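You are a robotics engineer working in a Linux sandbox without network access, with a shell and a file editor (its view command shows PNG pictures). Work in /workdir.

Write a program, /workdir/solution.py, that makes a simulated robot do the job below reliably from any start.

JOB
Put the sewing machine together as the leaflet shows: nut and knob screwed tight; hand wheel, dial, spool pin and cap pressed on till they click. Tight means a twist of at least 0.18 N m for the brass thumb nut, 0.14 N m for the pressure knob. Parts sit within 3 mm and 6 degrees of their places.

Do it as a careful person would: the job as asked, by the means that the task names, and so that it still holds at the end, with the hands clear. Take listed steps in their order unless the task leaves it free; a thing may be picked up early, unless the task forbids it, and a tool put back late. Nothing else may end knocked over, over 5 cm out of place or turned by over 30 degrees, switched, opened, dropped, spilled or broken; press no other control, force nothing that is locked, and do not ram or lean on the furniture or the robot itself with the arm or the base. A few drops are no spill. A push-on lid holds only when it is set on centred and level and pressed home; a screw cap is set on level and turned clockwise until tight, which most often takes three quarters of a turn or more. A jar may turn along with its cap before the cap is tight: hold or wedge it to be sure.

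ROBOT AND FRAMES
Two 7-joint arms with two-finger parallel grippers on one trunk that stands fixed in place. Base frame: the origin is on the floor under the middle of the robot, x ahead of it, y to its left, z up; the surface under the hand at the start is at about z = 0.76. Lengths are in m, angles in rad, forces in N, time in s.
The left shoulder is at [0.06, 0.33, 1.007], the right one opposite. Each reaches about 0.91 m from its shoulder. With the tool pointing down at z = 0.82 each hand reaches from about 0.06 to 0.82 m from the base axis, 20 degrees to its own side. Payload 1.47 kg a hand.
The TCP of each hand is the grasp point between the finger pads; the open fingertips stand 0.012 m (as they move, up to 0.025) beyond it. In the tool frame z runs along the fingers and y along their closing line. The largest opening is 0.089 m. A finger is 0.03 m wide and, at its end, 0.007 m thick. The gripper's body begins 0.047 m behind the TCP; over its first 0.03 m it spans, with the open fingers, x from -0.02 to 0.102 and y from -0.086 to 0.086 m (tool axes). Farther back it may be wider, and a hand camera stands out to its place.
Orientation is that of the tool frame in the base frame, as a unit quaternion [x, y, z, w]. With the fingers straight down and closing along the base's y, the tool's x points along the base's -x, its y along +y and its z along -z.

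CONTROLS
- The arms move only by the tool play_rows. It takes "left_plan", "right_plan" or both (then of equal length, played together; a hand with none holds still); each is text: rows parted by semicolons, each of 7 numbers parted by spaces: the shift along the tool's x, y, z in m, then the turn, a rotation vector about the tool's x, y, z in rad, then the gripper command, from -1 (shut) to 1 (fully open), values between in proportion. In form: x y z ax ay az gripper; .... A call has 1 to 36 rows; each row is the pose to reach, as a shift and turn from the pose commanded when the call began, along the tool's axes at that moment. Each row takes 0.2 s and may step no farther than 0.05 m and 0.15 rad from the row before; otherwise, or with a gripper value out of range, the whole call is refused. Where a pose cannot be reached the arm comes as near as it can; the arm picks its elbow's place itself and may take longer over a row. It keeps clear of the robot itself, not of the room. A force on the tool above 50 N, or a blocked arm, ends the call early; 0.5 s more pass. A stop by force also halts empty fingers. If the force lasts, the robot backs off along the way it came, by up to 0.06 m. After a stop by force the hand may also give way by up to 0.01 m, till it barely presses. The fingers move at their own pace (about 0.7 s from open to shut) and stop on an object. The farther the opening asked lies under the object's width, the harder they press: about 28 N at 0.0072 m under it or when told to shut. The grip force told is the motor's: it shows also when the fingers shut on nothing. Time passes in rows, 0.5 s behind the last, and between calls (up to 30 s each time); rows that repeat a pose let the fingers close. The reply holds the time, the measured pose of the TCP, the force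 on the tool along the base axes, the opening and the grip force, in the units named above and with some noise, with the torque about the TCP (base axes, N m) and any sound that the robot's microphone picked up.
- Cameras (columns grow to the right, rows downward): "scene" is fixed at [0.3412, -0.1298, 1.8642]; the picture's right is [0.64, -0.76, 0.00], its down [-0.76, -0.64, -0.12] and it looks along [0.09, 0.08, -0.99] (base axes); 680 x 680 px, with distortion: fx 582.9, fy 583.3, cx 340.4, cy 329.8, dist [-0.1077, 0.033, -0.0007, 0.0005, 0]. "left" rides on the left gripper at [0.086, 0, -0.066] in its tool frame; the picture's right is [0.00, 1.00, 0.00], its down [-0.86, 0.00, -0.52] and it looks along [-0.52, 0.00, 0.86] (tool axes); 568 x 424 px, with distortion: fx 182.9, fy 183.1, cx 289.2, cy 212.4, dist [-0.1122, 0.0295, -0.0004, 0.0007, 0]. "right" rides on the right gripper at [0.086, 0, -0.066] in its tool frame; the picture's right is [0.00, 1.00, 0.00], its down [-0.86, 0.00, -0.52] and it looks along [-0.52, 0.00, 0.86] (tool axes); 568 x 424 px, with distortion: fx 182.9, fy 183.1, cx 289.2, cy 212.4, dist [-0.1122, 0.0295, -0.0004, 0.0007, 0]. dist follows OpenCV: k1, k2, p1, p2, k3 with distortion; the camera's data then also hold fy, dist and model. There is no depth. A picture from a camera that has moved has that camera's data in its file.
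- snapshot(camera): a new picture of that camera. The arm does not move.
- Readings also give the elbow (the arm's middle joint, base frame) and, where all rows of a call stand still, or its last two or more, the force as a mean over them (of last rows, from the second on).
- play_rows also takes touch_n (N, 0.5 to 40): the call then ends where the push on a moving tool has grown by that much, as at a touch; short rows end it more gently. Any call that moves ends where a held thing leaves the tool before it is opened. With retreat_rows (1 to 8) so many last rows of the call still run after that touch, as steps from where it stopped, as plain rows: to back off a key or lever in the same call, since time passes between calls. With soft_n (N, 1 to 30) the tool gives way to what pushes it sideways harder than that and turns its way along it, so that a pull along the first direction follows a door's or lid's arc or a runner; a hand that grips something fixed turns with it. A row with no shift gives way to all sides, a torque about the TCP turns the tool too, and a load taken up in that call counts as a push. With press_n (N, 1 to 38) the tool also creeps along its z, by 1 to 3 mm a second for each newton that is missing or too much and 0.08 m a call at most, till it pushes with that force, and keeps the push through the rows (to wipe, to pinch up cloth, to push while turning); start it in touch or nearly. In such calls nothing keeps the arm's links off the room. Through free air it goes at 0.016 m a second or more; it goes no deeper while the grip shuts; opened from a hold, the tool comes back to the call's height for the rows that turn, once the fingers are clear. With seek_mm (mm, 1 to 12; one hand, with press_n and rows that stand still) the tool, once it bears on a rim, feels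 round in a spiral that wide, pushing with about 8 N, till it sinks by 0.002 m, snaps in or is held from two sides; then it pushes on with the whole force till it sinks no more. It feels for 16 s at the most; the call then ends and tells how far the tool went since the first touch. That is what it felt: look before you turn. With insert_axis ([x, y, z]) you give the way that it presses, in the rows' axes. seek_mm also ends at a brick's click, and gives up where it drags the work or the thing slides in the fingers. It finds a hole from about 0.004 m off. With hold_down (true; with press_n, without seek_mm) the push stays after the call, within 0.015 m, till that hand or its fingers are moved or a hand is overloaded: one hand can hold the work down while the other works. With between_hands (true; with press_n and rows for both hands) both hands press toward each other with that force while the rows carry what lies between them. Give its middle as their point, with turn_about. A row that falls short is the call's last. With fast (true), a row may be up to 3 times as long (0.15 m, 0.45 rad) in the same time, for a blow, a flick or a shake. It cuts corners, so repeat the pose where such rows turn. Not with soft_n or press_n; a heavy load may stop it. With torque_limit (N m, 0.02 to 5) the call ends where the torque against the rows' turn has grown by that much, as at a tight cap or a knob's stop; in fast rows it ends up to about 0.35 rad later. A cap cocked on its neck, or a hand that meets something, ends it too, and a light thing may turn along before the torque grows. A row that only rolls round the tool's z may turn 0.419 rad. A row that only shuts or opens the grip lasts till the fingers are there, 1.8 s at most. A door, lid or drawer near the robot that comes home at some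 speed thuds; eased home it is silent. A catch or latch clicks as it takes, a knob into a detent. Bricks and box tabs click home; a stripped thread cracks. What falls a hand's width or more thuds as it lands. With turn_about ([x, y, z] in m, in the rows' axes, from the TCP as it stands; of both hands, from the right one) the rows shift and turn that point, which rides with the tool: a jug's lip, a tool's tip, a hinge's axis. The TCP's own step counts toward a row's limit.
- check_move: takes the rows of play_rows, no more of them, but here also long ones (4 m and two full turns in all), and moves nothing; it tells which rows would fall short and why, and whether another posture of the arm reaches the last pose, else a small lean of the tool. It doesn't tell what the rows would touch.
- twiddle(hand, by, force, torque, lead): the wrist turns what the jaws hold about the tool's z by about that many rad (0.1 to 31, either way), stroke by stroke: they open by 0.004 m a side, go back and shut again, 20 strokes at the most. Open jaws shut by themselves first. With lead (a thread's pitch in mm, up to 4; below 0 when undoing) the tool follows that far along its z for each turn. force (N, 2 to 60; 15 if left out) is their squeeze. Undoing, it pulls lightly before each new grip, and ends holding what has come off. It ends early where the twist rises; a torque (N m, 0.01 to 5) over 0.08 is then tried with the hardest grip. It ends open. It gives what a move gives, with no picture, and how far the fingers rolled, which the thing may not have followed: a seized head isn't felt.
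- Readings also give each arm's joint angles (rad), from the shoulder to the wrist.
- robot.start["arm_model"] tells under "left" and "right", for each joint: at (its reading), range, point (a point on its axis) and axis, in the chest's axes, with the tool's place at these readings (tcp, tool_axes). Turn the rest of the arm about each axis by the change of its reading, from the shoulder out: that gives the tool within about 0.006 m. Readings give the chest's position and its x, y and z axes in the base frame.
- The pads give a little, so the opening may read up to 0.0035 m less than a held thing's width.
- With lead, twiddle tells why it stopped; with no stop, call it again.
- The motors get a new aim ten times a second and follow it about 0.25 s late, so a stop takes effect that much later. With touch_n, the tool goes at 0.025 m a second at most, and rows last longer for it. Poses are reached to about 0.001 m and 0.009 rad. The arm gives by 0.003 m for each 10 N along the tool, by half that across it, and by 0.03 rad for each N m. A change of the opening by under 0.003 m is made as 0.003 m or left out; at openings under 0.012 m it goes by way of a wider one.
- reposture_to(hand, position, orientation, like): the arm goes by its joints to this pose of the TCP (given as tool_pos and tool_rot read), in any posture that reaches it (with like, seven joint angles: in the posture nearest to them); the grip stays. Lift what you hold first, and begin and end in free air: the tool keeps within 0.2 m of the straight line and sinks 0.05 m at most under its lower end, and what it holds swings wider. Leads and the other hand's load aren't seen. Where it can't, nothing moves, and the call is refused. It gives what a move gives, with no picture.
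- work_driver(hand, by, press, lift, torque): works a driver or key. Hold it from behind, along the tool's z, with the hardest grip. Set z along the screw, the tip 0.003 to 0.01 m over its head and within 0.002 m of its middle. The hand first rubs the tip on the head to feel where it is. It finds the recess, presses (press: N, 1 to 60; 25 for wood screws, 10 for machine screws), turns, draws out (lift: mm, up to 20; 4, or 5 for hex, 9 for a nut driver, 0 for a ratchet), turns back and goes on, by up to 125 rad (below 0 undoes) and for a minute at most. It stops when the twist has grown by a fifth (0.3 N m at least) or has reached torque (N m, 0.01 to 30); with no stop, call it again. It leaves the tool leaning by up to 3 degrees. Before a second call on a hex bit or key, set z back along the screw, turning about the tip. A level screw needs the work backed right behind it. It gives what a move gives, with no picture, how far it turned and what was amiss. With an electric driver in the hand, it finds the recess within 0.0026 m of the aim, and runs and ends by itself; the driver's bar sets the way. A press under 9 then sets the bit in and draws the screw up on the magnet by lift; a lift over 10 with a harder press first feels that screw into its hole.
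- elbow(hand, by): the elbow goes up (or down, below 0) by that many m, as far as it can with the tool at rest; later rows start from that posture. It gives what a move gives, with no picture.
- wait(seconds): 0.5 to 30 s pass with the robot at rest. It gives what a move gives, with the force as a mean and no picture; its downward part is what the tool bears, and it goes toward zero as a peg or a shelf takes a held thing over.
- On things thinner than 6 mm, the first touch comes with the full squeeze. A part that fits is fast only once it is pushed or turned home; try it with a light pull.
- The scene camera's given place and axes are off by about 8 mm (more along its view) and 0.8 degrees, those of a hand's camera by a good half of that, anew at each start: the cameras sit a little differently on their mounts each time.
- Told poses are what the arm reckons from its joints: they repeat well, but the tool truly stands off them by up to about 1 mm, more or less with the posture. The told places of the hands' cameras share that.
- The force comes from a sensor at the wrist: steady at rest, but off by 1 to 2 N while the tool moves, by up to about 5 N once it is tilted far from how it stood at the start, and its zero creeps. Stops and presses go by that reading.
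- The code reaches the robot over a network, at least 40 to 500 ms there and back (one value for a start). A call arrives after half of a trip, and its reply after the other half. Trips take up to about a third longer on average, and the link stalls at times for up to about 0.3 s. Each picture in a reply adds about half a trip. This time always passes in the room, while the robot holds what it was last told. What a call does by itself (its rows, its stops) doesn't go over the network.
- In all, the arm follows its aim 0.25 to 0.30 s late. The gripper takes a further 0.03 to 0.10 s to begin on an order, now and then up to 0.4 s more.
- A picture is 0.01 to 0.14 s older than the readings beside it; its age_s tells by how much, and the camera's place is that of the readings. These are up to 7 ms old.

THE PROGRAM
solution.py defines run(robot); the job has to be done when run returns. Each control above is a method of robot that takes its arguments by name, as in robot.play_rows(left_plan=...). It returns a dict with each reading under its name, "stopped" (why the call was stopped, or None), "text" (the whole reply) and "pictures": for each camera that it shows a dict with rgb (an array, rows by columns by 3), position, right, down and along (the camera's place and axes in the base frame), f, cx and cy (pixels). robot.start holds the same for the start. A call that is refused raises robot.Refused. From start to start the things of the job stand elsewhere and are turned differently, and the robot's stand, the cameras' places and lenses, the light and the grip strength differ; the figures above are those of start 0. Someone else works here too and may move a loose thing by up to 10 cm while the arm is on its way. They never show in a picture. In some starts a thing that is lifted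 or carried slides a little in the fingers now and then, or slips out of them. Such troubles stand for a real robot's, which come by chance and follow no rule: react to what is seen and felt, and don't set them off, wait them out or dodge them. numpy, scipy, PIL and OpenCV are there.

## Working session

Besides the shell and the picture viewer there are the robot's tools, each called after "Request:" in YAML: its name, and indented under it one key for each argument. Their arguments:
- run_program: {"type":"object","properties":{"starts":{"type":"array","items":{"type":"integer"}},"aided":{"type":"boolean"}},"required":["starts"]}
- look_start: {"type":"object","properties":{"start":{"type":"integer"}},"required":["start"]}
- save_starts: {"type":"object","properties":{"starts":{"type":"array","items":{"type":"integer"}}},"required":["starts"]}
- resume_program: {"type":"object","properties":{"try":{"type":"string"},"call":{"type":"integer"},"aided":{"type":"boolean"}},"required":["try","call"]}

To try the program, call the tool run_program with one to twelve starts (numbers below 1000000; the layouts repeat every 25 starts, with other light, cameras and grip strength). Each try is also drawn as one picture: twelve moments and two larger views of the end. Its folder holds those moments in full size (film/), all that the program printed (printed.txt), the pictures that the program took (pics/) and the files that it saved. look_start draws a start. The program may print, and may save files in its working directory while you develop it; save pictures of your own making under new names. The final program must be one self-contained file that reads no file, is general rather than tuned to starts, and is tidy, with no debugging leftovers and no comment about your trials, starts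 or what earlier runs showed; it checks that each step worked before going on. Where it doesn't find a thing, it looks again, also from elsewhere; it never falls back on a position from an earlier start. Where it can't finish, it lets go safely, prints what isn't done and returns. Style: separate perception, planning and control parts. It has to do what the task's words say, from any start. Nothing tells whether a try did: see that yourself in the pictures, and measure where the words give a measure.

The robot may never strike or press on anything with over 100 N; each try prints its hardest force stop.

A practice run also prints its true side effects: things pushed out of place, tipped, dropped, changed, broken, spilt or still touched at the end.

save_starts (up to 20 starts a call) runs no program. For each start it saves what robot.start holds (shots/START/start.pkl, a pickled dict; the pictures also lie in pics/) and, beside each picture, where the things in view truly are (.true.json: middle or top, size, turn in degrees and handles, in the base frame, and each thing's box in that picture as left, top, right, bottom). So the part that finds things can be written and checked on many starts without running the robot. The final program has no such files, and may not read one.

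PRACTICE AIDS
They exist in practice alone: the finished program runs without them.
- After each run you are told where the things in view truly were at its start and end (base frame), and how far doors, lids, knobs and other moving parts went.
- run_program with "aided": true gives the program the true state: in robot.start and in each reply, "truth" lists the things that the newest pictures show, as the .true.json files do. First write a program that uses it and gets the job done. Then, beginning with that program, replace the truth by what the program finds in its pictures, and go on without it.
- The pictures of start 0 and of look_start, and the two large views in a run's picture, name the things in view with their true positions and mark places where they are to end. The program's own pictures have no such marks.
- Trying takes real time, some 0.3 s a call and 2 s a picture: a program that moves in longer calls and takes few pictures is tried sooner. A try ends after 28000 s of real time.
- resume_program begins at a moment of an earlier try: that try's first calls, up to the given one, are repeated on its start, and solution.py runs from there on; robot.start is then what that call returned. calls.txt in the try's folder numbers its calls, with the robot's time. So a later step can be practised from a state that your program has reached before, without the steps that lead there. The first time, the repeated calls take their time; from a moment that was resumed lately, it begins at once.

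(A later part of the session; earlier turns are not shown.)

```bash
cd /workdir/dev; cat p3_plan.py
```

```text
# =============================================================================
# 3. Planning
# =============================================================================

DOWN = np.diag([-1.0, 1.0, -1.0])
TRAVEL_HEIGHT = TABLE_HEIGHT + 0.27


def pointing_down(yaw=0.0, pitch=0.0):
    return turn(Z * yaw) @ DOWN @ turn(Y * pitch)


def excess(value, limit, scale):
    return np.square(np.maximum(value - limit, 0) / scale)


class Kinematics:
    """One arm's joints.  All methods work on many postures at once."""

    FREE = [0, 1, 3, 4, 5, 6]
    FULL_STRETCH = 0.643

    def __init__(self, start, side):
        model = start["arm_model"][side]
        chest = frame(start["chest position"], nearest_rotation(np.transpose(start["chest axes"])))
        self.zero, self.limits = np.array(model["at"]), np.array(model["range"])
        self.points = carry(chest, np.array(model["point"]))
        self.axes = unit(model["axis"]) @ chest[:3, :3].T
        self.tool = chest @ frame(model["tcp"], nearest_rotation(np.transpose(model["tool_axes"])))
        self.shoulder = self.points[1]

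    def forward(self, joints):
        """Tool poses, and a point and the direction of each joint's axis."""
        poses = np.tile(np.eye(4), (len(joints), 1, 1))
        points, axes = np.zeros((2, len(joints), 7, 3))
        for i, (point, axis) in enumerate(zip(self.points, self.axes)):
            points[:, i] = poses[:, :3, :3] @ point + poses[:, :3, 3]
            axes[:, i] = poses[:, :3, :3] @ axis
            skew = np.zeros((4, 4))
            skew[:3, :3] = np.cross(np.eye(3), axis)
            skew[:3, 3] = -np.cross(axis, point)
            angle = (joints[:, i] - self.zero[i])[:, None, None]
            poses = poses @ (np.eye(4) + np.sin(angle) * skew + (1 - np.cos(angle)) * (skew @ skew))
        return poses @ self.tool, points, axes

    def solve(self, poses):
        """Elbow-up postures for the tool poses, and how awkward each is (inf: out of reach)."""
        joints = np.tile([0, -0.2, 0, 1.8, 0, 1.2, 0], (len(poses), 1))
        away = poses[:, :3, 3] - 0.2 * poses[:, :3, 2] - self.shoulder
        joints[:, 0] = np.arctan2(away[:, 1], away[:, 0]) * np.sign(self.axes[0, 2])
        tools, _, axes = self.forward(joints)
        sense = dot(axes[:, 6], tools[:, :3, 2])
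        twist = tools[:, :3, :3].transpose(0, 2, 1) @ poses[:, :3, :3]
        joints[:, 6] = sense * np.arctan2(twist[:, 1, 0] - twist[:, 0, 1], twist[:, 0, 0] + twist[:, 1, 1])
        for _ in range(24):
            tools, points, axes = self.forward(joints)
            swing = np.cross(tools[:, :3, :3], poses[:, :3, :3], axis=1).sum(-1) / 2
            miss = np.c_[poses[:, :3, 3] - tools[:, :3, 3], 0.3 * swing]
            effect = np.concatenate([np.cross(axes, tools[:, None, :3, 3] - points), 0.3 * axes], 2)[:, self.FREE]
            step = np.linalg.solve(effect @ effect.transpose(0, 2, 1) + 2e-4 * np.eye(6), effect @ miss[..., None])[..., 0]
            joints[:, self.FREE] += step / np.maximum(1, np.abs(step).max(1, keepdims=True) / 0.4)
            joints[:, 6] = (joints[:, 6] + math.pi) % (2 * math.pi) - math.pi
        stretch = np.linalg.norm(points[:, 5] - self.shoulder, axis=1)
        spare = np.minimum(joints - self.limits[:, 0], self.limits[:, 1] - joints)
        strain = (excess(stretch, 0.58, 0.035) + excess(-spare[:, 6], -0.7, 0.3) + excess(-spare[:, 3], -0.3, 0.2)
                  + np.square(joints[:, 4] / 1.2) + excess(-np.abs(joints[:, 5]), -0.4, 0.3))
        reached = (np.linalg.norm(miss, axis=1) < MM) & (spare.min(1) > 0.04) & (stretch < self.FULL_STRETCH)
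        return joints, np.where(reached, strain, np.inf)

    def forearm_room(self, joints, solids):
        """The least gap between the solids and the wrist or forearm in these postures."""
        _, points, _ = self.forward(joints)
        elbow, wrist = points[:, 3], points[:, 5]
        line = wrist + np.linspace(0, 1, 7)[:, None, None] * (elbow - wrist)
        return solids.clearance(np.concatenate([*line, points[:, 6]])).min() - 0.075

    def has_headroom(self, tool, solids):
        """Whether the hand and forearm can rise from this pose to above the machine."""
        high = raised(tool, TRAVEL_HEIGHT)
        joints, strain = self.solve(high[None])
        return room(solids, high, 0.05) > 0.015 and (np.isinf(strain[0]) or self.forearm_room(joints, solids) > 0)


def room(solids, tool, width, load=None):
    """The least gap between the solids and the hand at this opening, or the points that it carries."""
    points, margins = gripper_points(round(width / MM))
    solids = solids.near(carry(tool, np.array([0.02, 0, -0.08])), 0.19) if load is None else solids
    gap = (solids.clearance(carry(tool, points)) - margins).min()
    return gap if load is None else min(gap, solids.clearance(carry(tool, load)).min())


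def raised(pose, height):
    return shifted(pose, Z * max(height - pose[2, 3], 0))


def line_between(a, b, step=0.012):
    gap = difference(b, a)
    count = math.ceil(max(np.linalg.norm(gap[:3]), 0.2 * np.linalg.norm(gap[3:])) / step + 1e-6)
    return [between(a, b, (i + 1) / count) for i in range(count)]


def swing_between(kinematics, a, joints_a, b, joints_b):
    """The tool's poses and the postures as the joints run evenly from one posture to another."""
    count = max(2, math.ceil(np.abs(joints_b - joints_a).max() / 0.025))
    shares = np.linspace(0, 1, count + 1)
    joints = joints_a + shares[:, None] * (joints_b - joints_a)
    tools = kinematics.forward(joints)[0]
    first, last = difference(a, tools[0]), difference(b, tools[-1])
    return [nudged(tool, first + share * (last - first)) for tool, share in zip(tools, shares)][1:], joints


def plan_route(hand, goal, solids):
    """Legs of a clear way from where the hand is to the goal: up, across and down, after a step
    aside if the hand is hemmed in from above.  None if there is no such way."""
    beside_arm, solids = solids + hand.neighbour, solids + hand.neighbour + hand.foot
    load = None if hand.load is None else carry(hand.grip, hand.load.hull[::1 + len(hand.load.hull) // 500])
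    wanted = min(0.015, 0.75 * min(room(solids, end, hand.width, load) for end in (hand.aim, goal)))

    def clear(poses, gap=min(wanted, 0.002)):
        order = np.argsort(np.arange(len(poses)) * 0.618 % 1)
        return all(room(solids, poses[i], hand.width, load) > gap for i in order)

    def route(start):
        lowest = min(start[2, 3], goal[2, 3])
        heights = np.unique(np.r_[lowest + np.arange(0, 0.42, 0.03), start[2, 3], goal[2, 3]])
        starts, goals = (np.array([raised(end, height) for height in heights[heights >= end[2, 3]]]) for end in (start, goal))
        (joints_a, strain_a), (joints_b, strain_b) = hand.kinematics.solve(starts), hand.kinematics.solve(goals)
        if start is hand.aim:
            joints_a[0], strain_a[0] = hand.joints, 0.0
        joints_a[:, 6] += 2 * math.pi * np.round((hand.joints[6] - joints_a[:, 6]) / (2 * math.pi))
        pairs = grid(*(np.flatnonzero(np.cumsum(np.isinf(strain)) == 0) for strain in (strain_a, strain_b)))
        over_start, over_goal = starts[pairs[:, 0], 2, 3], goals[pairs[:, 1], 2, 3]
        for i, j in pairs[np.argsort(over_start + over_goal + 0.9 * np.abs(over_start - over_goal), kind="stable")]:
            across, joints = swing_between(hand.kinematics, starts[i], joints_a[i], goals[j], joints_b[j])
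            near = np.linalg.norm((starts[i] - goals[j])[:3, 3]) < 0.03
            if clear(across, wanted if near or i == 0 or j == 0 else max(wanted, 0.012)):
                up, down = line_between(start, starts[i]), line_between(goals[j], goal)
                needed = min(0.0, hand.kinematics.forearm_room(hand.joints[None], beside_arm) - 0.01)
                if clear(up + down) and hand.kinematics.forearm_room(joints[::4], beside_arm) > needed:
                    return [leg for leg, used in ((up, i > 0), (across, True), (down, j > 0)) if used]
        return None

    legs = route(hand.aim)
    if legs or hand.kinematics.has_headroom(hand.aim, beside_arm):
        return legs
    for length, angle in grid((0.05, 0.1, 0.2), np.arange(8) * 45 * DEG):
        aside = line_between(hand.aim, shifted(hand.aim, length * heading(angle)))
        legs = hand.kinematics.has_headroom(aside[-1], beside_arm) and clear(aside) and route(aside[-1])
        if legs:
            return [aside] + legs
    return None


def viewpoints(hand, target, solids, distances, earlier=(), yaws=None, hiders=None):
    """Tool poses from which the hand's camera sees the target, best first: near, easy to get
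    to, and from other sides than the earlier eyes."""
    sides = [Z] + [math.cos(lean) * Z + math.sin(lean) * heading(angle)
                   for lean in (20 * DEG, 38 * DEG, 55 * DEG) for angle in np.arange(12) * 30 * DEG]
    yaws = np.arange(16) * 22.5 * DEG if yaws is None else yaws
    turns = np.array([pointing_down(yaw, pitch * DEG) for yaw in yaws for pitch in (-18, 0, 18)])
    eyes = target + np.concatenate([distance * np.array(sides) for distance in distances])
    hidden = (solids if hiders is None else hiders).hide(eyes, target)
    solids = solids + hand.neighbour + hand.foot
    eyes = eyes[hidden == hidden.all()]
    eye, axes = (values[index] for values, index in zip((eyes, turns), grid(range(len(eyes)), range(len(turns))).T))
    ray = np.einsum("nji,nj->ni", axes @ LENS[:3, :3], target - eye)
    across, down = ray[:, 0] / np.maximum(ray[:, 2], MM), ray[:, 1] / np.maximum(ray[:, 2], MM)
    cost = (2 * np.log(np.linalg.norm(ray, axis=1) / distances[0]) / math.log(1.5) + across ** 2
            + 2 * (down + 0.25) ** 2 + 0.3 * (axes[:, 2, 2] > -0.99))
    for other in earlier:
        cost += 4 * np.exp(-np.sum(np.square(unit(eye - target) - unit(other - target)), 1) / 0.3)
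    tools = np.tile(np.eye(4), (len(eye), 1, 1))
    tools[:, :3, :3], tools[:, :3, 3] = axes, eye - axes @ LENS[:3, 3]
    cost += np.where((np.abs(across) < 0.8) & (down > -0.75) & (down < 0.1), 0, np.inf)
    order = np.argsort(cost)[:np.isfinite(cost).sum()]
    for batch in np.split(order, range(400, len(order), 400)):
        joints, strain = hand.kinematics.solve(tools[batch])
        total = cost[batch] + strain + 0.4 * np.abs(joints - hand.joints).max(1)
        for i in np.argsort(total)[:np.isfinite(total).sum()]:
            if room(solids, tools[batch[i]], hand.width) > 0.012:
                yield tools[batch[i]]


def way_out(tool):
    """The direction nearest to straight up in which open fingers slide off what is between them."""
    return unit(Z - tool[2, 1] * tool[:3, 1])


@functools.lru_cache(maxsize=None)
def holds_of(part):
    """The ways to hold a part: the tool's poses in its frame, their widths, and their costs."""
    rows, hull = [], part.hull[::1 + len(part.hull) // 400]
    for grip in part.grips:
        balance = carry(inverse(grip.frame), part.balance)
        for yaw, pitch in grid([0] if part.round else [0, math.pi], np.arange(-180, 180, 7.5) * DEG):
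            axes = pointing_down(yaw, pitch)
            x, _, z = (grip.patch @ axes).T
            middle = np.clip(balance @ axes[:, 0], x.min() - 4 * MM, x.max() + 4 * MM)
            for centre, tip in grid(middle + MM * np.array([0, 4, -4, 8, -8, 12, -12, 17, -17, 26, -26]),
                                    z.min() + MM * np.array([2, 2.6, 3.2, 4, 5, 6, 7.5, 9, 11, 14, 18, 24, 30, 38])):
                touch = (np.clip((14.5 * MM - np.abs(x - centre)) / (2 * MM), 0, 1)
                         * np.clip((tip - z) / (1.5 * MM), 0, 1) * (z > tip - 37 * MM))
                if touch.max() < 1:
                    continue
                mean = np.array([touch @ x, 0, touch @ z]) / touch.sum()
                span = math.sqrt(12 * (touch @ ((x - mean[0]) ** 2 + (z - mean[2]) ** 2)) / touch.sum())
                lever = np.linalg.norm((axes @ mean - balance)[:2]) if part.radius > 0.05 else 0.0
                cost = ((5 * MM / (span + 0.5 * MM)) ** 2 + ((mean[0] - centre) / (12 * MM)) ** 2
                        + (lever / (18 * MM)) ** 2 + (2 * MM / (tip - mean[2])) ** 2
                        + 0.4 * (abs(math.sin(2 * pitch)) > 0.01))
                hold = grip.frame @ frame(axes @ [centre, 0, tip - finger_reach(grip.width)], axes)
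                if cost < 5 and gripper_solids(round(grip.width / MM) + 6).clearance(carry(inverse(hold), hull)).min() > 0:
                    rows.append((hold, grip.width, cost))
    return [np.array(column) for column in zip(*rows)]


def crowding(gap):
    return np.where(gap > 0.3 * MM, np.square(1.2 * MM / np.maximum(gap, 0.3 * MM)), np.inf)


class Station:
    """A place where a part is taken or let go, with all the poses in which it is the same there.

    spare: how far each finger stands off the part when open; stroke: the way that the part
    travels straight there, seen from the station.
    """

    STEEPEST = 68 * DEG

    def __init__(self, part, poses, solids, spare, stroke, penalties=0.0):
        self.part, self.poses, self.spare, self.stroke = part, poses, spare, stroke
        self.solids = solids.near(poses[0][:3, 3], 0.4)
        holds, self.widths, _ = holds_of(part)
        self.tools = poses[None] @ holds[:, None]
        lean = np.arccos(np.clip(-self.tools[..., 2, 2], -1, 1))
        self.rough = np.where(lean < self.STEEPEST, np.square(lean / (32 * DEG)), np.inf) + penalties
        self.exact = {}

    def narrow(self, wanted):
        """Rules out the holds that aren't wanted, and those with a fingertip in something."""
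        self.rough[~wanted] = np.inf
        hold, turn_ = np.nonzero(np.isfinite(self.rough))
        tools, gaps = self.tools[hold, turn_], np.ones(len(hold))
        tips = np.array([finger_reach(width) for width in self.widths])[hold]
        near = self.solids.near(carry(self.poses[0], self.part.middle), self.part.radius + 0.03)
        for x, side, out in grid([-15 * MM, 0, 15 * MM], [-1, 1], [0, self.spare + 7 * MM]):
            corner = np.c_[np.full(len(hold), x), side * (self.widths[hold] / 2 + out), tips, np.ones(len(hold))]
            gaps = np.minimum(gaps, near.clearance((tools @ corner[..., None])[:, :3, 0]))
        self.tip_cost = np.full(self.rough.shape, np.inf)
        self.tip_cost[hold, turn_] = crowding(gaps)
        return np.isfinite(self.tip_cost).any(1)

    def strains(self, hand, wanted):
        """How awkward each pose is for a hand."""
        strains = np.full(self.rough.shape, np.inf)
        index = np.nonzero(np.isfinite(self.tip_cost) & wanted[:, None])
        tools = self.tools[index]
        if len(tools):
            keys = np.c_[np.round(tools[:, :3, 3] / 0.025), np.round(tools[:, :3, :2] * 5).reshape(-1, 6)]
            _, first, kind = np.unique(keys, axis=0, return_index=True, return_inverse=True)
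            ends = np.r_[tools[first], frame(self.stroke) @ tools[first]]
            strains[index] = hand.kinematics.solve(ends)[1].reshape(2, -1).max(0)[kind.ravel()]
        return strains

    def gap(self, hold, turn_, spare=None):
        tool, width = self.tools[hold, turn_], self.widths[hold]
        opening = min(width + 2 * (spare or self.spare), FULL_OPENING)
        stands = [(tool, opening), (tool, width), (shifted(tool, self.stroke / 2), width),
                  (shifted(tool, way_out(tool) * 0.015), opening), (shifted(tool, self.stroke), width)]
        gap = 1.0
        for pose, opening in stands:
            gap = min(gap, room(self.solids, pose, opening)) if gap > 0 else gap
        return gap

    def best(self, hand, hold, strains, limit):
        """The cost and the number of the best pose for this hold, if it costs under the limit."""
        base = self.rough[hold] + strains[hold]
        bounds, best = base + self.tip_cost[hold], (limit, None)
        for turn_ in np.argsort(bounds):
            if bounds[turn_] >= best[0]:
                break
            if (hold, turn_) not in self.exact:
                self.exact[hold, turn_] = max(crowding(self.gap(hold, turn_)), self.tip_cost[hold, turn_])
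            cost, tool = base[turn_] + self.exact[hold, turn_], self.tools[hold, turn_]
            if cost < best[0] and hand.can_reach([tool, shifted(tool, self.stroke)], self.solids):
                best = (cost, turn_)
        return best

    def opening(self, hold, turn_, most):
        """The widest opening, up to that much on each side, that leaves room."""
        needed = min(self.gap(hold, turn_), 2.5 * MM) - 0.1 * MM
        spares = [spare for spare in np.arange(most, self.spare, -MM) if self.gap(hold, turn_, spare) > needed]
        return min(self.widths[hold] + 2 * max(spares, default=self.spare), FULL_OPENING)


class Transfer:
    """A planned move of a part: the hand, its hold, and the part's poses at both ends."""

    def __init__(self, hand, hold, cost, source, source_turn, target, target_turn):
        self.hand, self.cost = hand, cost
        self.hold, self.width = holds_of(source.part)[0][hold], source.widths[hold]
        self.start, self.end = source.poses[source_turn], target.poses[target_turn]
        self.lift = source.stroke
        self.take_opening = source.opening(hold, source_turn, 7 * MM)
        self.cramped = target.gap(hold, target_turn) < MM
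        self.leave_opening = self.width + 1.2 * MM if self.cramped else target.opening(hold, target_turn, 5 * MM)


def plan_transfer(part, source, target, hands, coaxial=False, shunned=()):
    """The best way to take the part from one station to the other; None if there is none.
    coaxial: the tool has to stand on the part's axis.  shunned: tool poses that came to nothing."""
    holds, widths, costs = holds_of(part)
    wanted = np.isfinite(source.rough).any(1) & np.isfinite(target.rough).any(1)
    if coaxial:
        wanted &= (holds[:, 2, 2] < -0.9999) & (np.abs(holds[:, 0, 3]) < 0.3 * MM)
    for station in (source, target):
        for tool in shunned:
            station.rough += 6 * (np.abs(station.tools - tool).max((2, 3)) < 0.3)
        wanted &= station.narrow(wanted)
    if coaxial:
        wanted &= (target.tip_cost < 1).all(1)
    options = []
    for hand, surcharge in hands:
        strains = [station.strains(hand, wanted) for station in (source, target)]
        bounds = [(station.rough + station.tip_cost + strain).min(1) for station, strain in zip((source, target), strains)]
        totals = costs + surcharge + bounds[0] + bounds[1]
        options += [(totals[hold], hand, hold, costs[hold] + surcharge, bounds[1][hold], strains)
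                    for hold in np.flatnonzero(np.isfinite(totals))]
    least, choice = 45.0, None
    for bound, hand, hold, cost, target_bound, strains in sorted(options, key=lambda option: option[0]):
        if bound > least - 0.15 or len(source.exact) + len(target.exact) > (1500 if choice else 6000):
            break
        taking, source_turn = source.best(hand, hold, strains[0], least - cost - target_bound)
        if source_turn is not None:
            leaving, target_turn = target.best(hand, hold, strains[1], least - cost - taking)
            if target_turn is not None:
                least = cost + taking + leaving
                choice = (hand, hold, least, source, source_turn, target, target_turn)
    return choice and Transfer(*choice)


def same_poses(part, pose):
    """All poses in which the part would lie as it does in this one."""
    poses = pose @ part.spins
    return np.r_[poses, poses @ part.flip] if part.flips else poses


def tidy_pose(part, pose):
    """The same pose; for a round part, spun so that its y is level and its better end is up."""
    if part.flips and pose[2, 2] < -0.01:
        pose = pose @ part.flip
    if not part.round:
        return pose
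    axis = pose[:3, 2]
    level = unit(np.cross(Z, axis)) if abs(axis[2]) < 0.998 else unit(Y - axis[1] * axis)
    return frame(pose[:3, 3], np.c_[np.cross(level, axis), level, axis])


def lift_of(world, part):
    """The straight stroke that frees a part: out of its seat or rack if it is in one, else up."""
    rack = None if part.rack is None or part.rack[2, 2] < 0.9 else world.kit @ part.rack
    for home in (world.goal(part), rack):
        if home is not None and home[:3, 2] @ part.pose[:3, 2] > 0.95:
            offset = carry(inverse(home), part.pose[:3, 3])
            if np.linalg.norm(offset[:2]) < 6 * MM and -0.01 < offset[2] < part.depth:
                sunk = part.depth if home[2, 3] > world.kit[2, 3] + 0.012 else 0.01
                return home[:3, 2] * (sunk - offset[2] + 0.02)
    return Z * 0.035


def source_station(world, part):
    return Station(part, same_poses(part, tidy_pose(part, part.pose)), world.solids(part.name), 2.5 * MM,
                   lift_of(world, part))


def seat_station(world, part):
    seat = world.goal(part)
    return Station(part, same_poses(part, seat), world.solids(part.name), 5 * MM if part.twist else 1.5 * MM,
                   seat[:3, 2] * (part.depth + 0.012))


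def free_spot(world, part, hands):
    """A clear place on the board that the hands reach easily."""
    spots = carry(world.kit, grid(np.arange(-0.13, 0.1, 0.01), np.arange(-0.3, 0.301, 0.01), [0]))
    solids = world.solids(part.name)
    solids = solids.subset(solids.poses[:, 2, 3] > world.kit[2, 3] - 0.01)
    gap = np.min([solids.clearance(spots + Z * height) - 0.5 * height for height in (0.004, 0.04, 0.1)], 0) - part.radius
    reach = np.max([np.linalg.norm((spots - hand.kinematics.shoulder)[:, :2], axis=1) for hand in hands], 0)
    return spots[np.argmin(excess(-gap, -0.04, 0.01) + excess(np.abs(reach - 0.42), 0.05, 0.08))]


def rest_station(world, part, spot, on_side=False):
    """The poses in which a part can be put down on the spot so that it comes to stand upright
    (or to lie on its side); it may be let go leaning, if it then falls the right way."""
    size = np.ptp(part.hull, axis=0)
    tipping = math.atan2(size[:2].min(), size[2])
    leans = [lean * DEG for lean in (12, 24, 36) if lean * DEG < tipping - 18 * DEG]
    about = [Y, -Y] if part.round else [Y, -Y, X, -X]
    tilts = [axis * math.pi / 2 for axis in about] if on_side else [0 * Y] + [axis * lean for axis in about for lean in leans]
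    poses, penalties = [], []
    for tilt in tilts:
        for yaw in np.arange(12) * 30 * DEG:
            axes = turn(Z * yaw) @ turn(tilt)
            poses.append(frame(np.r_[(spot - axes @ part.middle)[:2], spot[2] - (part.hull @ axes[2]).min()], axes))
            penalties.append(0.0 if on_side else np.square(np.linalg.norm(tilt) / (20 * DEG)))
    poses, penalties = np.array(poses), np.array(penalties)
    if part.flips:
        poses, penalties = np.r_[poses, poses @ part.flip], np.r_[penalties, penalties]
    return Station(part, poses, world.solids(part.name), 2.5 * MM, Z * 0.03, penalties)


def elevation(pose):
    return math.asin(np.clip(pose[2, 2], -1, 1))


def plan_move(world, part, hands, shunned, in_place):
    """The next transfer of the part, and whether it ends in its seat; else the part is put down
    so that it can be taken in a better way.  hands: each hand with a surcharge on its use."""
    def plan(target, coaxial=False):
        return plan_transfer(part, source_station(world, part), target, hands, coaxial, shunned)

    goal = world.goal(part)
    direct = plan(seat_station(world, part), part.twist > 0 or in_place and goal[2, 2] > 0.9)
    tilt = abs(elevation(tidy_pose(part, part.pose)) - elevation(goal))
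    if direct and (not part.stands or tilt < 5 * DEG or tilt < 60 * DEG and direct.cost < 10):
        return direct, True
    nearest = min(hands, key=lambda pair: np.linalg.norm(pair[0].kinematics.shoulder - part.pose[:3, 3]))
    spot = free_spot(world, part, [hand for hand, _ in ([nearest] if tilt > 5 * DEG else hands)])
    rest = plan(rest_station(world, part, spot)) if part.stands else None
    if not (rest or direct) and part.radius < 0.1:
        rest = plan(rest_station(world, part, spot, on_side=True))
    return (rest, False) if rest else (direct, True)


def plan_setting_aside(world, hand):
    """A pose on its rack or on a free spot in which the hand can leave what it holds."""
    part, solids = hand.load, world.solids()
    if part.rack is None:
        poses = rest_station(world, part, free_spot(world, part, [hand])).poses
    else:
        poses = same_poses(part, world.kit @ part.rack)
    tools = poses @ inverse(hand.grip)
    cost = hand.kinematics.solve(tools)[1] + 5 * (tools[:, 2, 2] + 1) - 20 * np.abs(poses[:, 2, 2])
    cost += [5 * np.clip(1 - room(solids, tool, hand.width + 0.006) / (2 * MM), 0, 10) for tool in tools]
    return poses[cost.argmin()]
```

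```bash
cd /workdir/dev; cat p4_ctrl.py; cat q_dev.py; cat lib.py
```

```text
# =============================================================================
# 4. Control
# =============================================================================

PECKS = np.array([radius * MM * heading(angle * DEG)
                  for radius, first in ((1.6, 0), (2.9, 30)) for angle in range(first, 360, 60)])
YIELD = 0.2 * MM    # how far the tool gives way for each newton


class Trouble(Exception):
    """A step did not go as planned."""


class Mishap(Trouble):
    """A trouble that came by chance, so that the same step may well work next time."""


class Hand:
    """One arm with its gripper and camera.  `pose` is where the tool is, `aim` where it was
    last sent; `load` is the part that it holds, `grip` that part's pose in the tool frame, and
    `pictured_grip` that pose as the camera alone makes it out."""

    def __init__(self, robot, side):
        self.robot, self.side = robot, side
        self.kinematics = Kinematics(robot.start, side)
        self.camera = Camera()
        self.load = self.grip = self.pictured_grip = None
        self.command = 1.0
        self.offset = np.zeros(3)
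        self.sounds = ""
        self._read(robot.start)
        self.first_view = self._view(robot.start, 1.0)
        self.aim = self.pose
        shoulder = self.kinematics.shoulder
        self.rest = frame(shoulder + [0.27, 0.25 * shoulder[1], 0.13], pointing_down(-np.sign(shoulder[1]) * math.pi / 2))
        self.foot = Shape().cylinder((*shoulder[:2] / MM, 0), 80, (600, 1080)).solids
        self.berth = (Shape().box((-90, 140), (-115, 115), (-350, 60)).solids.at(self.rest)
                      + Shape().cylinder((*shoulder[:2] / MM, 0), 130, (600, 1300)).solids)
        self.neighbour = Solids()

    @property
    def pose(self):
        return self.camera.base @ self.told

    def _read(self, reply):
        side = self.side
        self.told = frame(reply[side + "_tool_pos"] + self.offset,
                          Rotation.from_quat(reply[side + "_tool_rot"]).as_matrix())
        self.joints = np.array(reply[side + "_joint angles"])
        self.width = max(reply[side + "_grip_width"], 0.0)
        self.force = np.array(reply.get(side + "_mean force", reply[side + "_force"]))
        self.sounds += str(reply.get("heard") or "")
        self.reply = reply
        return reply

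    def _order(self, control, **arguments):
        try:
            return self._read(control(**arguments))
        except self.robot.Refused as refusal:
            raise Trouble(f"the robot refused a move: {refusal}") from refusal

    def _view(self, reply, trust):
        """A picture also tells the tool's pose, more finely than the readings do."""
        view = View(reply["pictures"][self.side], self.camera, gripper_solids(round(self.width / MM)))
        told = view.told @ inverse(LENS)
        self.offset = self.offset + trust * (told[:3, 3] - self.told[:3, 3])
        self.told = told
        return view

    def look(self):
        return self._view(self.robot.snapshot(camera=self.side), 0.2)

    def lost_load(self):
        return self.load is not None and self.width < self.held_width - 3 * MM

    def can_reach(self, poses, solids):
        joints, strain = self.kinematics.solve(np.array(poses))
        return (np.isfinite(strain).all() and self.kinematics.forearm_room(joints, solids + self.neighbour) > 0
                and all(room(self.neighbour + self.foot, pose, FULL_OPENING) > 0.015 for pose in poses)
                and self.kinematics.has_headroom(poses[0], self.neighbour))

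    def play(self, poses, springy=False, **options):
        """Runs through the poses, a row each.  Tells whether the call was stopped on the way.
        springy: the tool bears on something, and is meant to lag behind its aim."""
        poses = list(poses)
        while poses:
            rows = [difference(inverse(self.aim) @ pose, np.eye(4)) for pose in poses[:36]]
            rows = rows[:next((i for i, row in enumerate(rows) if np.linalg.norm(row[3:]) > 1.9), 36)]
            plan = ";".join(" ".join(f"{value:.5f}" for value in (*row, self.command)) for row in rows)
            reply = self._order(self.robot.play_rows, **{self.side + "_plan": plan}, **options)
            self.aim, poses = poses[len(rows) - 1], poses[len(rows):]
            if self.lost_load():
                self.aim = self.pose
                raise Mishap("it slipped out of the fingers")
            lag = difference(self.aim, self.pose)
            astray = np.linalg.norm(lag[:3]) > 2.5 * MM or np.linalg.norm(lag[3:]) > 1.5 * DEG
            if reply["stopped"] or astray and not springy or "press_n" in options:
                self.aim = self.pose
                if reply["stopped"] or poses:
                    return True
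        return False

    def follow(self, legs, pace=1.0):
        """Moves along the legs of a route, gently at the ends of each."""
        rows, last = [], self.aim
        for leg in legs:
            dense = [pose for a, b in zip([last] + leg, leg) for pose in line_between(a, b, 0.003)]
            steps = np.array([difference(b, a) for a, b in zip([last] + dense, dense)])
            times = np.cumsum(np.maximum(np.linalg.norm(steps[:, :3], axis=1) / 0.04,
                                         np.linalg.norm(steps[:, 3:], axis=1) / 0.108)) / pace
            ease = [mark for mark in (0.3,) if mark < times[-1] / 2]
            count = math.ceil(times[-1] - sum(ease))
            marks = np.r_[ease, np.linspace(sum(ease), times[-1], count + 1)[1:]]
            marks = np.r_[marks[:-1], [times[-1] - 0.12] * int(times[-1] > 0.5), times[-1]]
            rows += [dense[i] for i in np.minimum(np.searchsorted(times, marks), len(dense) - 1)]
            last = leg[-1]
        stopped = self.play(rows + [last])
        if not stopped and 4 * MM < np.linalg.norm(self.pose[:3, 3] - last[:3, 3]) < 0.03:
            debug("short landing", mmdeg(difference(self.pose, last)), self.force)
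            stopped = self.play(line_between(self.aim, last) + [last], touch_n=10)
        if stopped or np.linalg.norm(self.pose[:3, 3] - last[:3, 3]) > 4 * MM:
            raise Trouble(f"the {self.side} hand did not get where it was sent")
        if len(rows) > 1:
            self.aim = between(self.aim, self.pose, 0.8 if len(rows) > 6 else 0.4)

    def go(self, goal, solids):
        legs = plan_route(self, goal, solids)
        if legs is None:
            raise Trouble(f"the {self.side} hand has no clear way")
        self.follow(legs, 1.0 if self.load is None else 0.7)
        self.raise_elbow()

    def raise_elbow(self):
        """The elbow sags as the tool is turned; this brings it back up."""
        natural = self.kinematics.solve(self.pose[None])[0][0]
        best, now = self.kinematics.forward(np.array([natural, self.joints]))[1][:, 3]
        if np.linalg.norm(best - now) > 0.1 and best[2] > now[2] + 0.01:
            self._order(self.robot.elbow, hand=self.side, by=float(best[2] - now[2]))
            debug("elbow", best[2] - now[2], self.joints, mmdeg(difference(self.pose, self.aim)), self.reply["stopped"], self.reply["t"])
            self.aim = self.pose

    def move(self, goal, pace=0.5):
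        """A short, straight move in free air."""
        self.follow([[goal]], pace)

    def trim(self, goal):
        """Makes a short move, and then up for what the tool has missed of it."""
        self.move(goal, 0.3)
        miss = (goal - self.pose)[:3, 3]
        if np.linalg.norm(miss) > 0.5 * MM:
            self.play([shifted(self.aim, miss)] * 2)

    def feel(self, goal, touch=3.0, step=4 * MM, **options):
        """Moves straight toward the goal till something is touched.  Tells whether it was."""
        return self.play(line_between(self.aim, goal, step), touch_n=touch, **options)

    def open(self, width):
        self.command = float(np.clip(2 * width / FULL_OPENING - 1, -1, 1))
        self.play([self.aim] * (4 if self.holding() else 2))

    def spread(self, width, solids):
        """Sets the opening, after rising till the fingers have room to move."""
        for rise in np.arange(0, 0.12, 0.01):
            pose = shifted(self.aim, Z * rise)
            if all(room(solids, pose, opening) > 0.008 for opening in np.linspace(self.width, width, 3)):
                break
        if rise:
            self.move(pose, 1.0)
        self.open(width)

    def holding(self):
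        return self.reply[self.side + "_grasp_force"] > 3

    def shut(self):
        self.command = -1.0
        self.play([self.aim] * 3)

    def ahead(self, home, axis):
        """How far the tool still has to go against the axis to be home."""
        return (self.pose - home)[:3, 3] @ axis

    def advance(self, home, axis, short):
        """Feels toward home till it is that near or gets no farther.  Returns the way left."""
        while True:
            before = self.ahead(home, axis)
            touched = self.feel(shifted(self.aim, -axis * (max(before, 0) + 4 * MM)), 4.0, 2 * MM)
            left = self.ahead(home, axis)
            debug("felt", touched, left / MM, mmdeg(difference(self.pose, home)), self.force)
            if left < short or before - left < MM:
                return left

    def enter(self, home, axis, mouth, touch):
        """Feels, with no more than that touch, whether the part goes past the mouth of its seat,
        which lies that far before home."""
        for _ in range(2):
            if not self.feel(shifted(self.aim, axis * (mouth - 5 * MM - self.ahead(home, axis))), touch, 1.2 * MM):
                return True
            debug("enter", mmdeg(difference(self.pose, home)), self.force)
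        return False

    def peck(self, home, axis, stuck, offsets, touch):
        """Taps down beside the line on which the part got stuck that far before home, at one
        offset after another, till it goes in.  Tells whether it did."""
        for offset in offsets:
            self.play([shifted(self.aim, axis * (stuck + 3 * MM - self.ahead(home, axis)))] * 2)
            self.trim(shifted(home, axis * (stuck + 3 * MM) + offset))
            self.feel(shifted(self.aim, -axis * 8 * MM), touch, 1.2 * MM)
            debug("peck", offset / MM, mmdeg(difference(self.pose, home)), self.force)
            if self.ahead(home, axis) < stuck - MM:
                self.feel(shifted(self.aim, -axis * 4 * MM), touch, 1.2 * MM)
                if self.ahead(home, axis) < stuck - 2.5 * MM:
                    return True
        return False

    def seek(self, axis, width):
        """Feels round in a spiral for the way in, against the axis."""
        way = (-axis @ self.aim[:3, :3]).round(4).tolist()
        self.play([self.aim] * 12, press_n=8, insert_axis=way, seek_mm=width / MM)

    def clicked(self):
        """Whether a catch was heard to take, and not to let go since."""
        return max(self.sounds.rfind("snap"), self.sounds.rfind("click")) > self.sounds.rfind("pop")

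    def press(self, axis, force, travel):
        """Pushes harder and harder against the axis, yielding to what pushes sideways, till a
        click is heard, or the force or the travel is reached; then takes the push off.  Tells
        whether it clicked."""
        touch, unloaded = self.pose, self.force

        def step(along):
            aside = self.force - unloaded - (self.force - unloaded) @ axis * axis
            return self.play([shifted(self.aim, along * axis + YIELD * aside)] * 3, True)

        for _ in range(30):
            push, gone = (self.force - unloaded) @ axis, (touch - self.pose)[:3, 3] @ axis
            debug("press", push, gone / MM, mmdeg(difference(self.pose, touch)), self.force - unloaded, self.sounds)
            if self.clicked() or push > force or gone > travel or step(-MM):
                break
        for _ in range(4):
            push = (self.force - unloaded) @ axis
            if push > 2.5:
                step(push * YIELD + 0.5 * MM)
                debug("unload", mmdeg(difference(self.pose, self.aim)), self.force - unloaded, self.sounds)
        return self.clicked()

    def rub(self, shift):
        """Drags what the fingertips rest on by the shift and once round a small circle."""
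        end = shifted(self.aim, shift)
        circle = [shifted(end, 1.2 * MM * heading(angle * DEG)) for angle in range(0, 361, 45)]
        self.play([self.aim] * 4 + line_between(self.aim, end, 0.7 * MM) + circle + [end] * 3, press_n=3)

    def twiddle(self, by, torque, pitch):
        """Turns what is between the fingers.  Tells how far they rolled, and whether the twist was reached."""
        reply = self._order(self.robot.twiddle, hand=self.side, by=by, force=15, torque=torque, lead=pitch / MM)
        self.aim = self.pose
        if "nothing" in str(reply["stopped"]):
            raise Trouble("it is no longer between the fingers")
        return reply.get("fingers rolled", 0.0), "torque asked" in str(reply["stopped"])


# ---- dev harness ----
import pickle, time, sys, types, os, json, traceback
class _G: robot=None; n=0; truth=[]; t=0; views=[]; tag=''
def debug(*a):
    print(f'[{_G.n} t{_G.t:.0f} c{time.process_time():.0f}]',*[np.round(x, 2) if isinstance(x, (float, np.ndarray)) else x for x in a], flush=True)
def mmdeg(d): return np.round(np.r_[d[:3]*1e3,d[3:]/DEG],1)
_NAME={'cotton reel':'pink cotton reel','lower bobbin':'pink bobbin','winder bobbin':'pink bobbin'}
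def truth(part,pose):
    c=carry(pose,part.middle); T=[t for t in _G.truth or [] if t['name']==_NAME.get(part.name,part.name)]
    mine=f'at {np.round(c*1e3,1)} tilt {angle_between(pose[:3,2],Z)/DEG:.1f}'
    if not T: return mine
    t=min(T,key=lambda t:np.linalg.norm(t['centre']-c)); return mine+f' ERR {np.round((c-t["centre"])*1e3,1)} true tilt {t["tilt"]}'
class Proxy:
    def __getattr__(s,name):
        if name.startswith('__'): raise AttributeError(name)
        f=getattr(_G.robot,name)
        if name in('start','Refused'): return f
        def call(**k):
            r=f(**k); _G.n+=1; _G.t=r.get('t',_G.t)
            if name=='snapshot':
                tr=r.get('truth'); _G.truth=tr if isinstance(tr,list) else []
            with open('trace.txt','a') as o:
                o.write(f'#{_G.n} {name} '+str({a:(b if not a.endswith('plan') else f"{b.count(';')+1} rows .. "+b.split(';')[-1]) for a,b in k.items()})+'\n'+('' if name=='snapshot' else r['text'])+'\n')
            return r
        return call
_view=Hand._view
def _v(self,reply,trust):
    v=_view(self,reply,trust); v.n=_G.n; v.truth=_G.truth; v.side=self.side; v.load=self.load and self.load.name; v.grip=self.grip; f=open('views.bin','ab'); pickle.dump({k:(vars(x) if k=='blockers' else x) for k,x in vars(v).items() if k!='camera'},f); f.close(); return v
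Hand._view=_v
class _U(pickle.Unpickler):
    def find_class(s,m,n): return globals()[n] if n in globals() and m in(__name__,'solution','__main__','builtins') and n not in('object','list','dict','set') else super().find_class(m,n)
def run(robot):
    np.set_printoptions(precision=2,suppress=True,linewidth=200)
    if __name__ not in sys.modules or not hasattr(sys.modules[__name__],'Assembler'): sys.modules[__name__]=types.SimpleNamespace(**globals())
    _G.robot=robot; cfg=json.load(open('/workdir/dev/cfg.json'))
    def save(tag): pickle.dump((a,_G.n),open(f'state_{_G.n}.pkl','wb')); debug('== checkpoint',tag)
    try:
        if 'arm_model' not in robot.start or robot.start.get('t',0)>1:
            a,_G.n=_U(open('/workdir/runs/'+cfg['state'],'rb')).load()
            for new in kit_parts():
                old=a.world.parts.pop(new.name); new.pose,new.fitted,new.fast,new.handled,new.offered=old.pose,old.fitted,old.fast,getattr(old,'handled',False),getattr(old,'offered',False); a.world.parts[new.name]=new
            a.world.board,a.world.bed=board_shape(),bed_shape()
            for h,o in zip(a.hands,a.hands[::-1]): h.neighbour=Shape().box((-90, 140), (-115, 115), (-350, 60)).solids.at(o.rest)+Shape().cylinder((*o.kinematics.shoulder[:2] / MM, 0), 130, (600, 1300)).solids
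        else:
            a=Assembler(Proxy()); a.prepare(); save('prepared')
        for part in a.world.parts.values():
            if not part.fitted:
                debug('=====',part.name); a.install(part); save(part.name)
            if part.name==cfg.get('until'): break
        else: a.inspect(); debug('ALL DONE')
    except Exception: traceback.print_exc(file=sys.stdout,limit=-3)
    try: a.withdraw()
    finally:
        pickle.dump((a,_G.views),open('views.pkl','wb')); print('\n'*2500)
import sys,pickle,glob,json,time; sys.path.insert(0,'/workdir/dev')
for _f in sorted(glob.glob('/workdir/dev/p[0-9]*.py')): exec(compile(open(_f).read(),_f,'exec'))
from vw import sheet
np.set_printoptions(precision=2,suppress=True,linewidth=170)
def overlay(view,items,c,half,n=360,gain=1.3,others=Solids()):
    c=np.array(c); u=view.project(np.array([c]))[0]; r=half/np.linalg.norm(c-view.eye)*view.focal[0]/max(.6,unit(c-view.eye)@view.pose[:3,2]); s=n/(2*r)
    M=np.array([[s,0,n/2-s*u[0]],[0,s,n/2-s*u[1]]]); im=np.clip(cv2.warpAffine(view.rgb,M,(n,n),flags=cv2.INTER_CUBIC)*gain,0,255).astype(np.uint8)
    for shape,pose in items:
        t=Trace(shape,pose,view,others,2)
        if len(t.index)<1: continue
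        g,sup=t.misses(t.pixels,.7)
        for p,q in zip(t.pixels,sup):
            cv2.circle(im,tuple(np.round((M@np.r_[p,1])*8).astype(int)),7,(0,255,0) if q>.4 else (255,0,0),-1,cv2.LINE_AA,3)
    return im
def mmdeg(d): return np.round(np.r_[d[:3]*1e3,d[3:]/DEG],2)
RUNS=['008_start14','009_start26','009_start27','010_start43','010_start44','010_start45','010_start47']
def load_run(run):
    d=pickle.load(open(f'/workdir/runs/{run}/log.pkl','rb')); w=World(); w.kit=d['kit']; cams={}
    for s in HANDS: cams[s]=Camera(); vars(cams[s]).update(d['cams'][s])
    for p in w.parts.values():
        if p.rack is not None: p.pose=w.kit@p.rack
    vs=[]
    for e in d['log']:
        v=View(e['picture'],cams[e['side']],gripper_solids(round(e['width']/MM))); v.tag=e['tag']; v.truth=e['truth']; v.side=e['side']; vs.append(v)
    return w,vs,d
for _n in ('_G','Proxy'): globals()[_n]=type(_n,(),{})
class _U(pickle.Unpickler):
    def find_class(s,m,n): return globals()[n] if m in('<run_path>',) else super().find_class(m,n)
def load_try(run,name='views.pkl'):
    a,V=_U(open(glob.glob(f'/workdir/runs/{run}*/{name}')[0],'rb')).load()
    if name=='views.pkl' and not V:
        f=open(glob.glob(f'/workdir/runs/{run}*/views.bin')[0],'rb')
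        try:
            while True:
                v=View.__new__(View); vars(v).update(pickle.load(f)); b=Solids(); vars(b).update(v.blockers); v.blockers=b; v.camera=a.hands[HANDS.index(v.side)].camera; V.append(v)
        except EOFError: pass
    for new in kit_parts():
        old=a.world.parts[new.name]; new.handled=getattr(old,'handled',False); new.pose,new.fitted,new.fast=old.pose,old.fitted,getattr(old,"fast",True); a.world.parts[new.name]=new
    a.world.board,a.world.bed=board_shape(),bed_shape()
    return a,({v.n:v for v in V} if name=='views.pkl' else V)
def measure(build,params,items,others=Solids(),fitpose=True,rounds=(2.0,1.2,.7,.6)):
    """Gauss-Newton on shape parameters (mm). items: list of [pose, views]."""
    names=list(params); x=np.array([params[k] for k in names],float); x0=x.copy()
    for spread in rounds:
        for it in range(2):
            s=build(**dict(zip(names,x))); H=np.eye(len(x))/9; g=(x0-x)/9
            ds=[build(**dict(zip(names,x+1e-3*e))) for e in np.eye(len(x))]
            for item in items:
                if fitpose: item[0]=fit_pose(s,item[0],item[1],slack(1,1),others,(spread,))
                for t in traces_of(s,item[0],item[1],others,math.ceil(2.2*spread+.5)):
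                    eye=carry(inverse(item[0]),t.view.eye)
                    J=np.array([dot(t.view.project(carry(item[0],d.outline(eye)[0][t.index]))-t.pixels,t.normal)/1e-3 if len(d.edges)==len(s.edges) else 0*t.weight for d in ds]).T
                    gap,sup=t.misses(t.pixels,spread); wt=t.weight*sup/.8
                    H+=J.T@(J*wt[:,None]); g+=J.T@(wt*gap)
            x+=np.linalg.solve(H,g)
    sd=np.sqrt(np.diag(np.linalg.inv(H)))
    print(', '.join(f'{k}={v:.2f}±{e:.2f}' for k,v,e in zip(names,x,sd))); return build(**dict(zip(names,x)))
```

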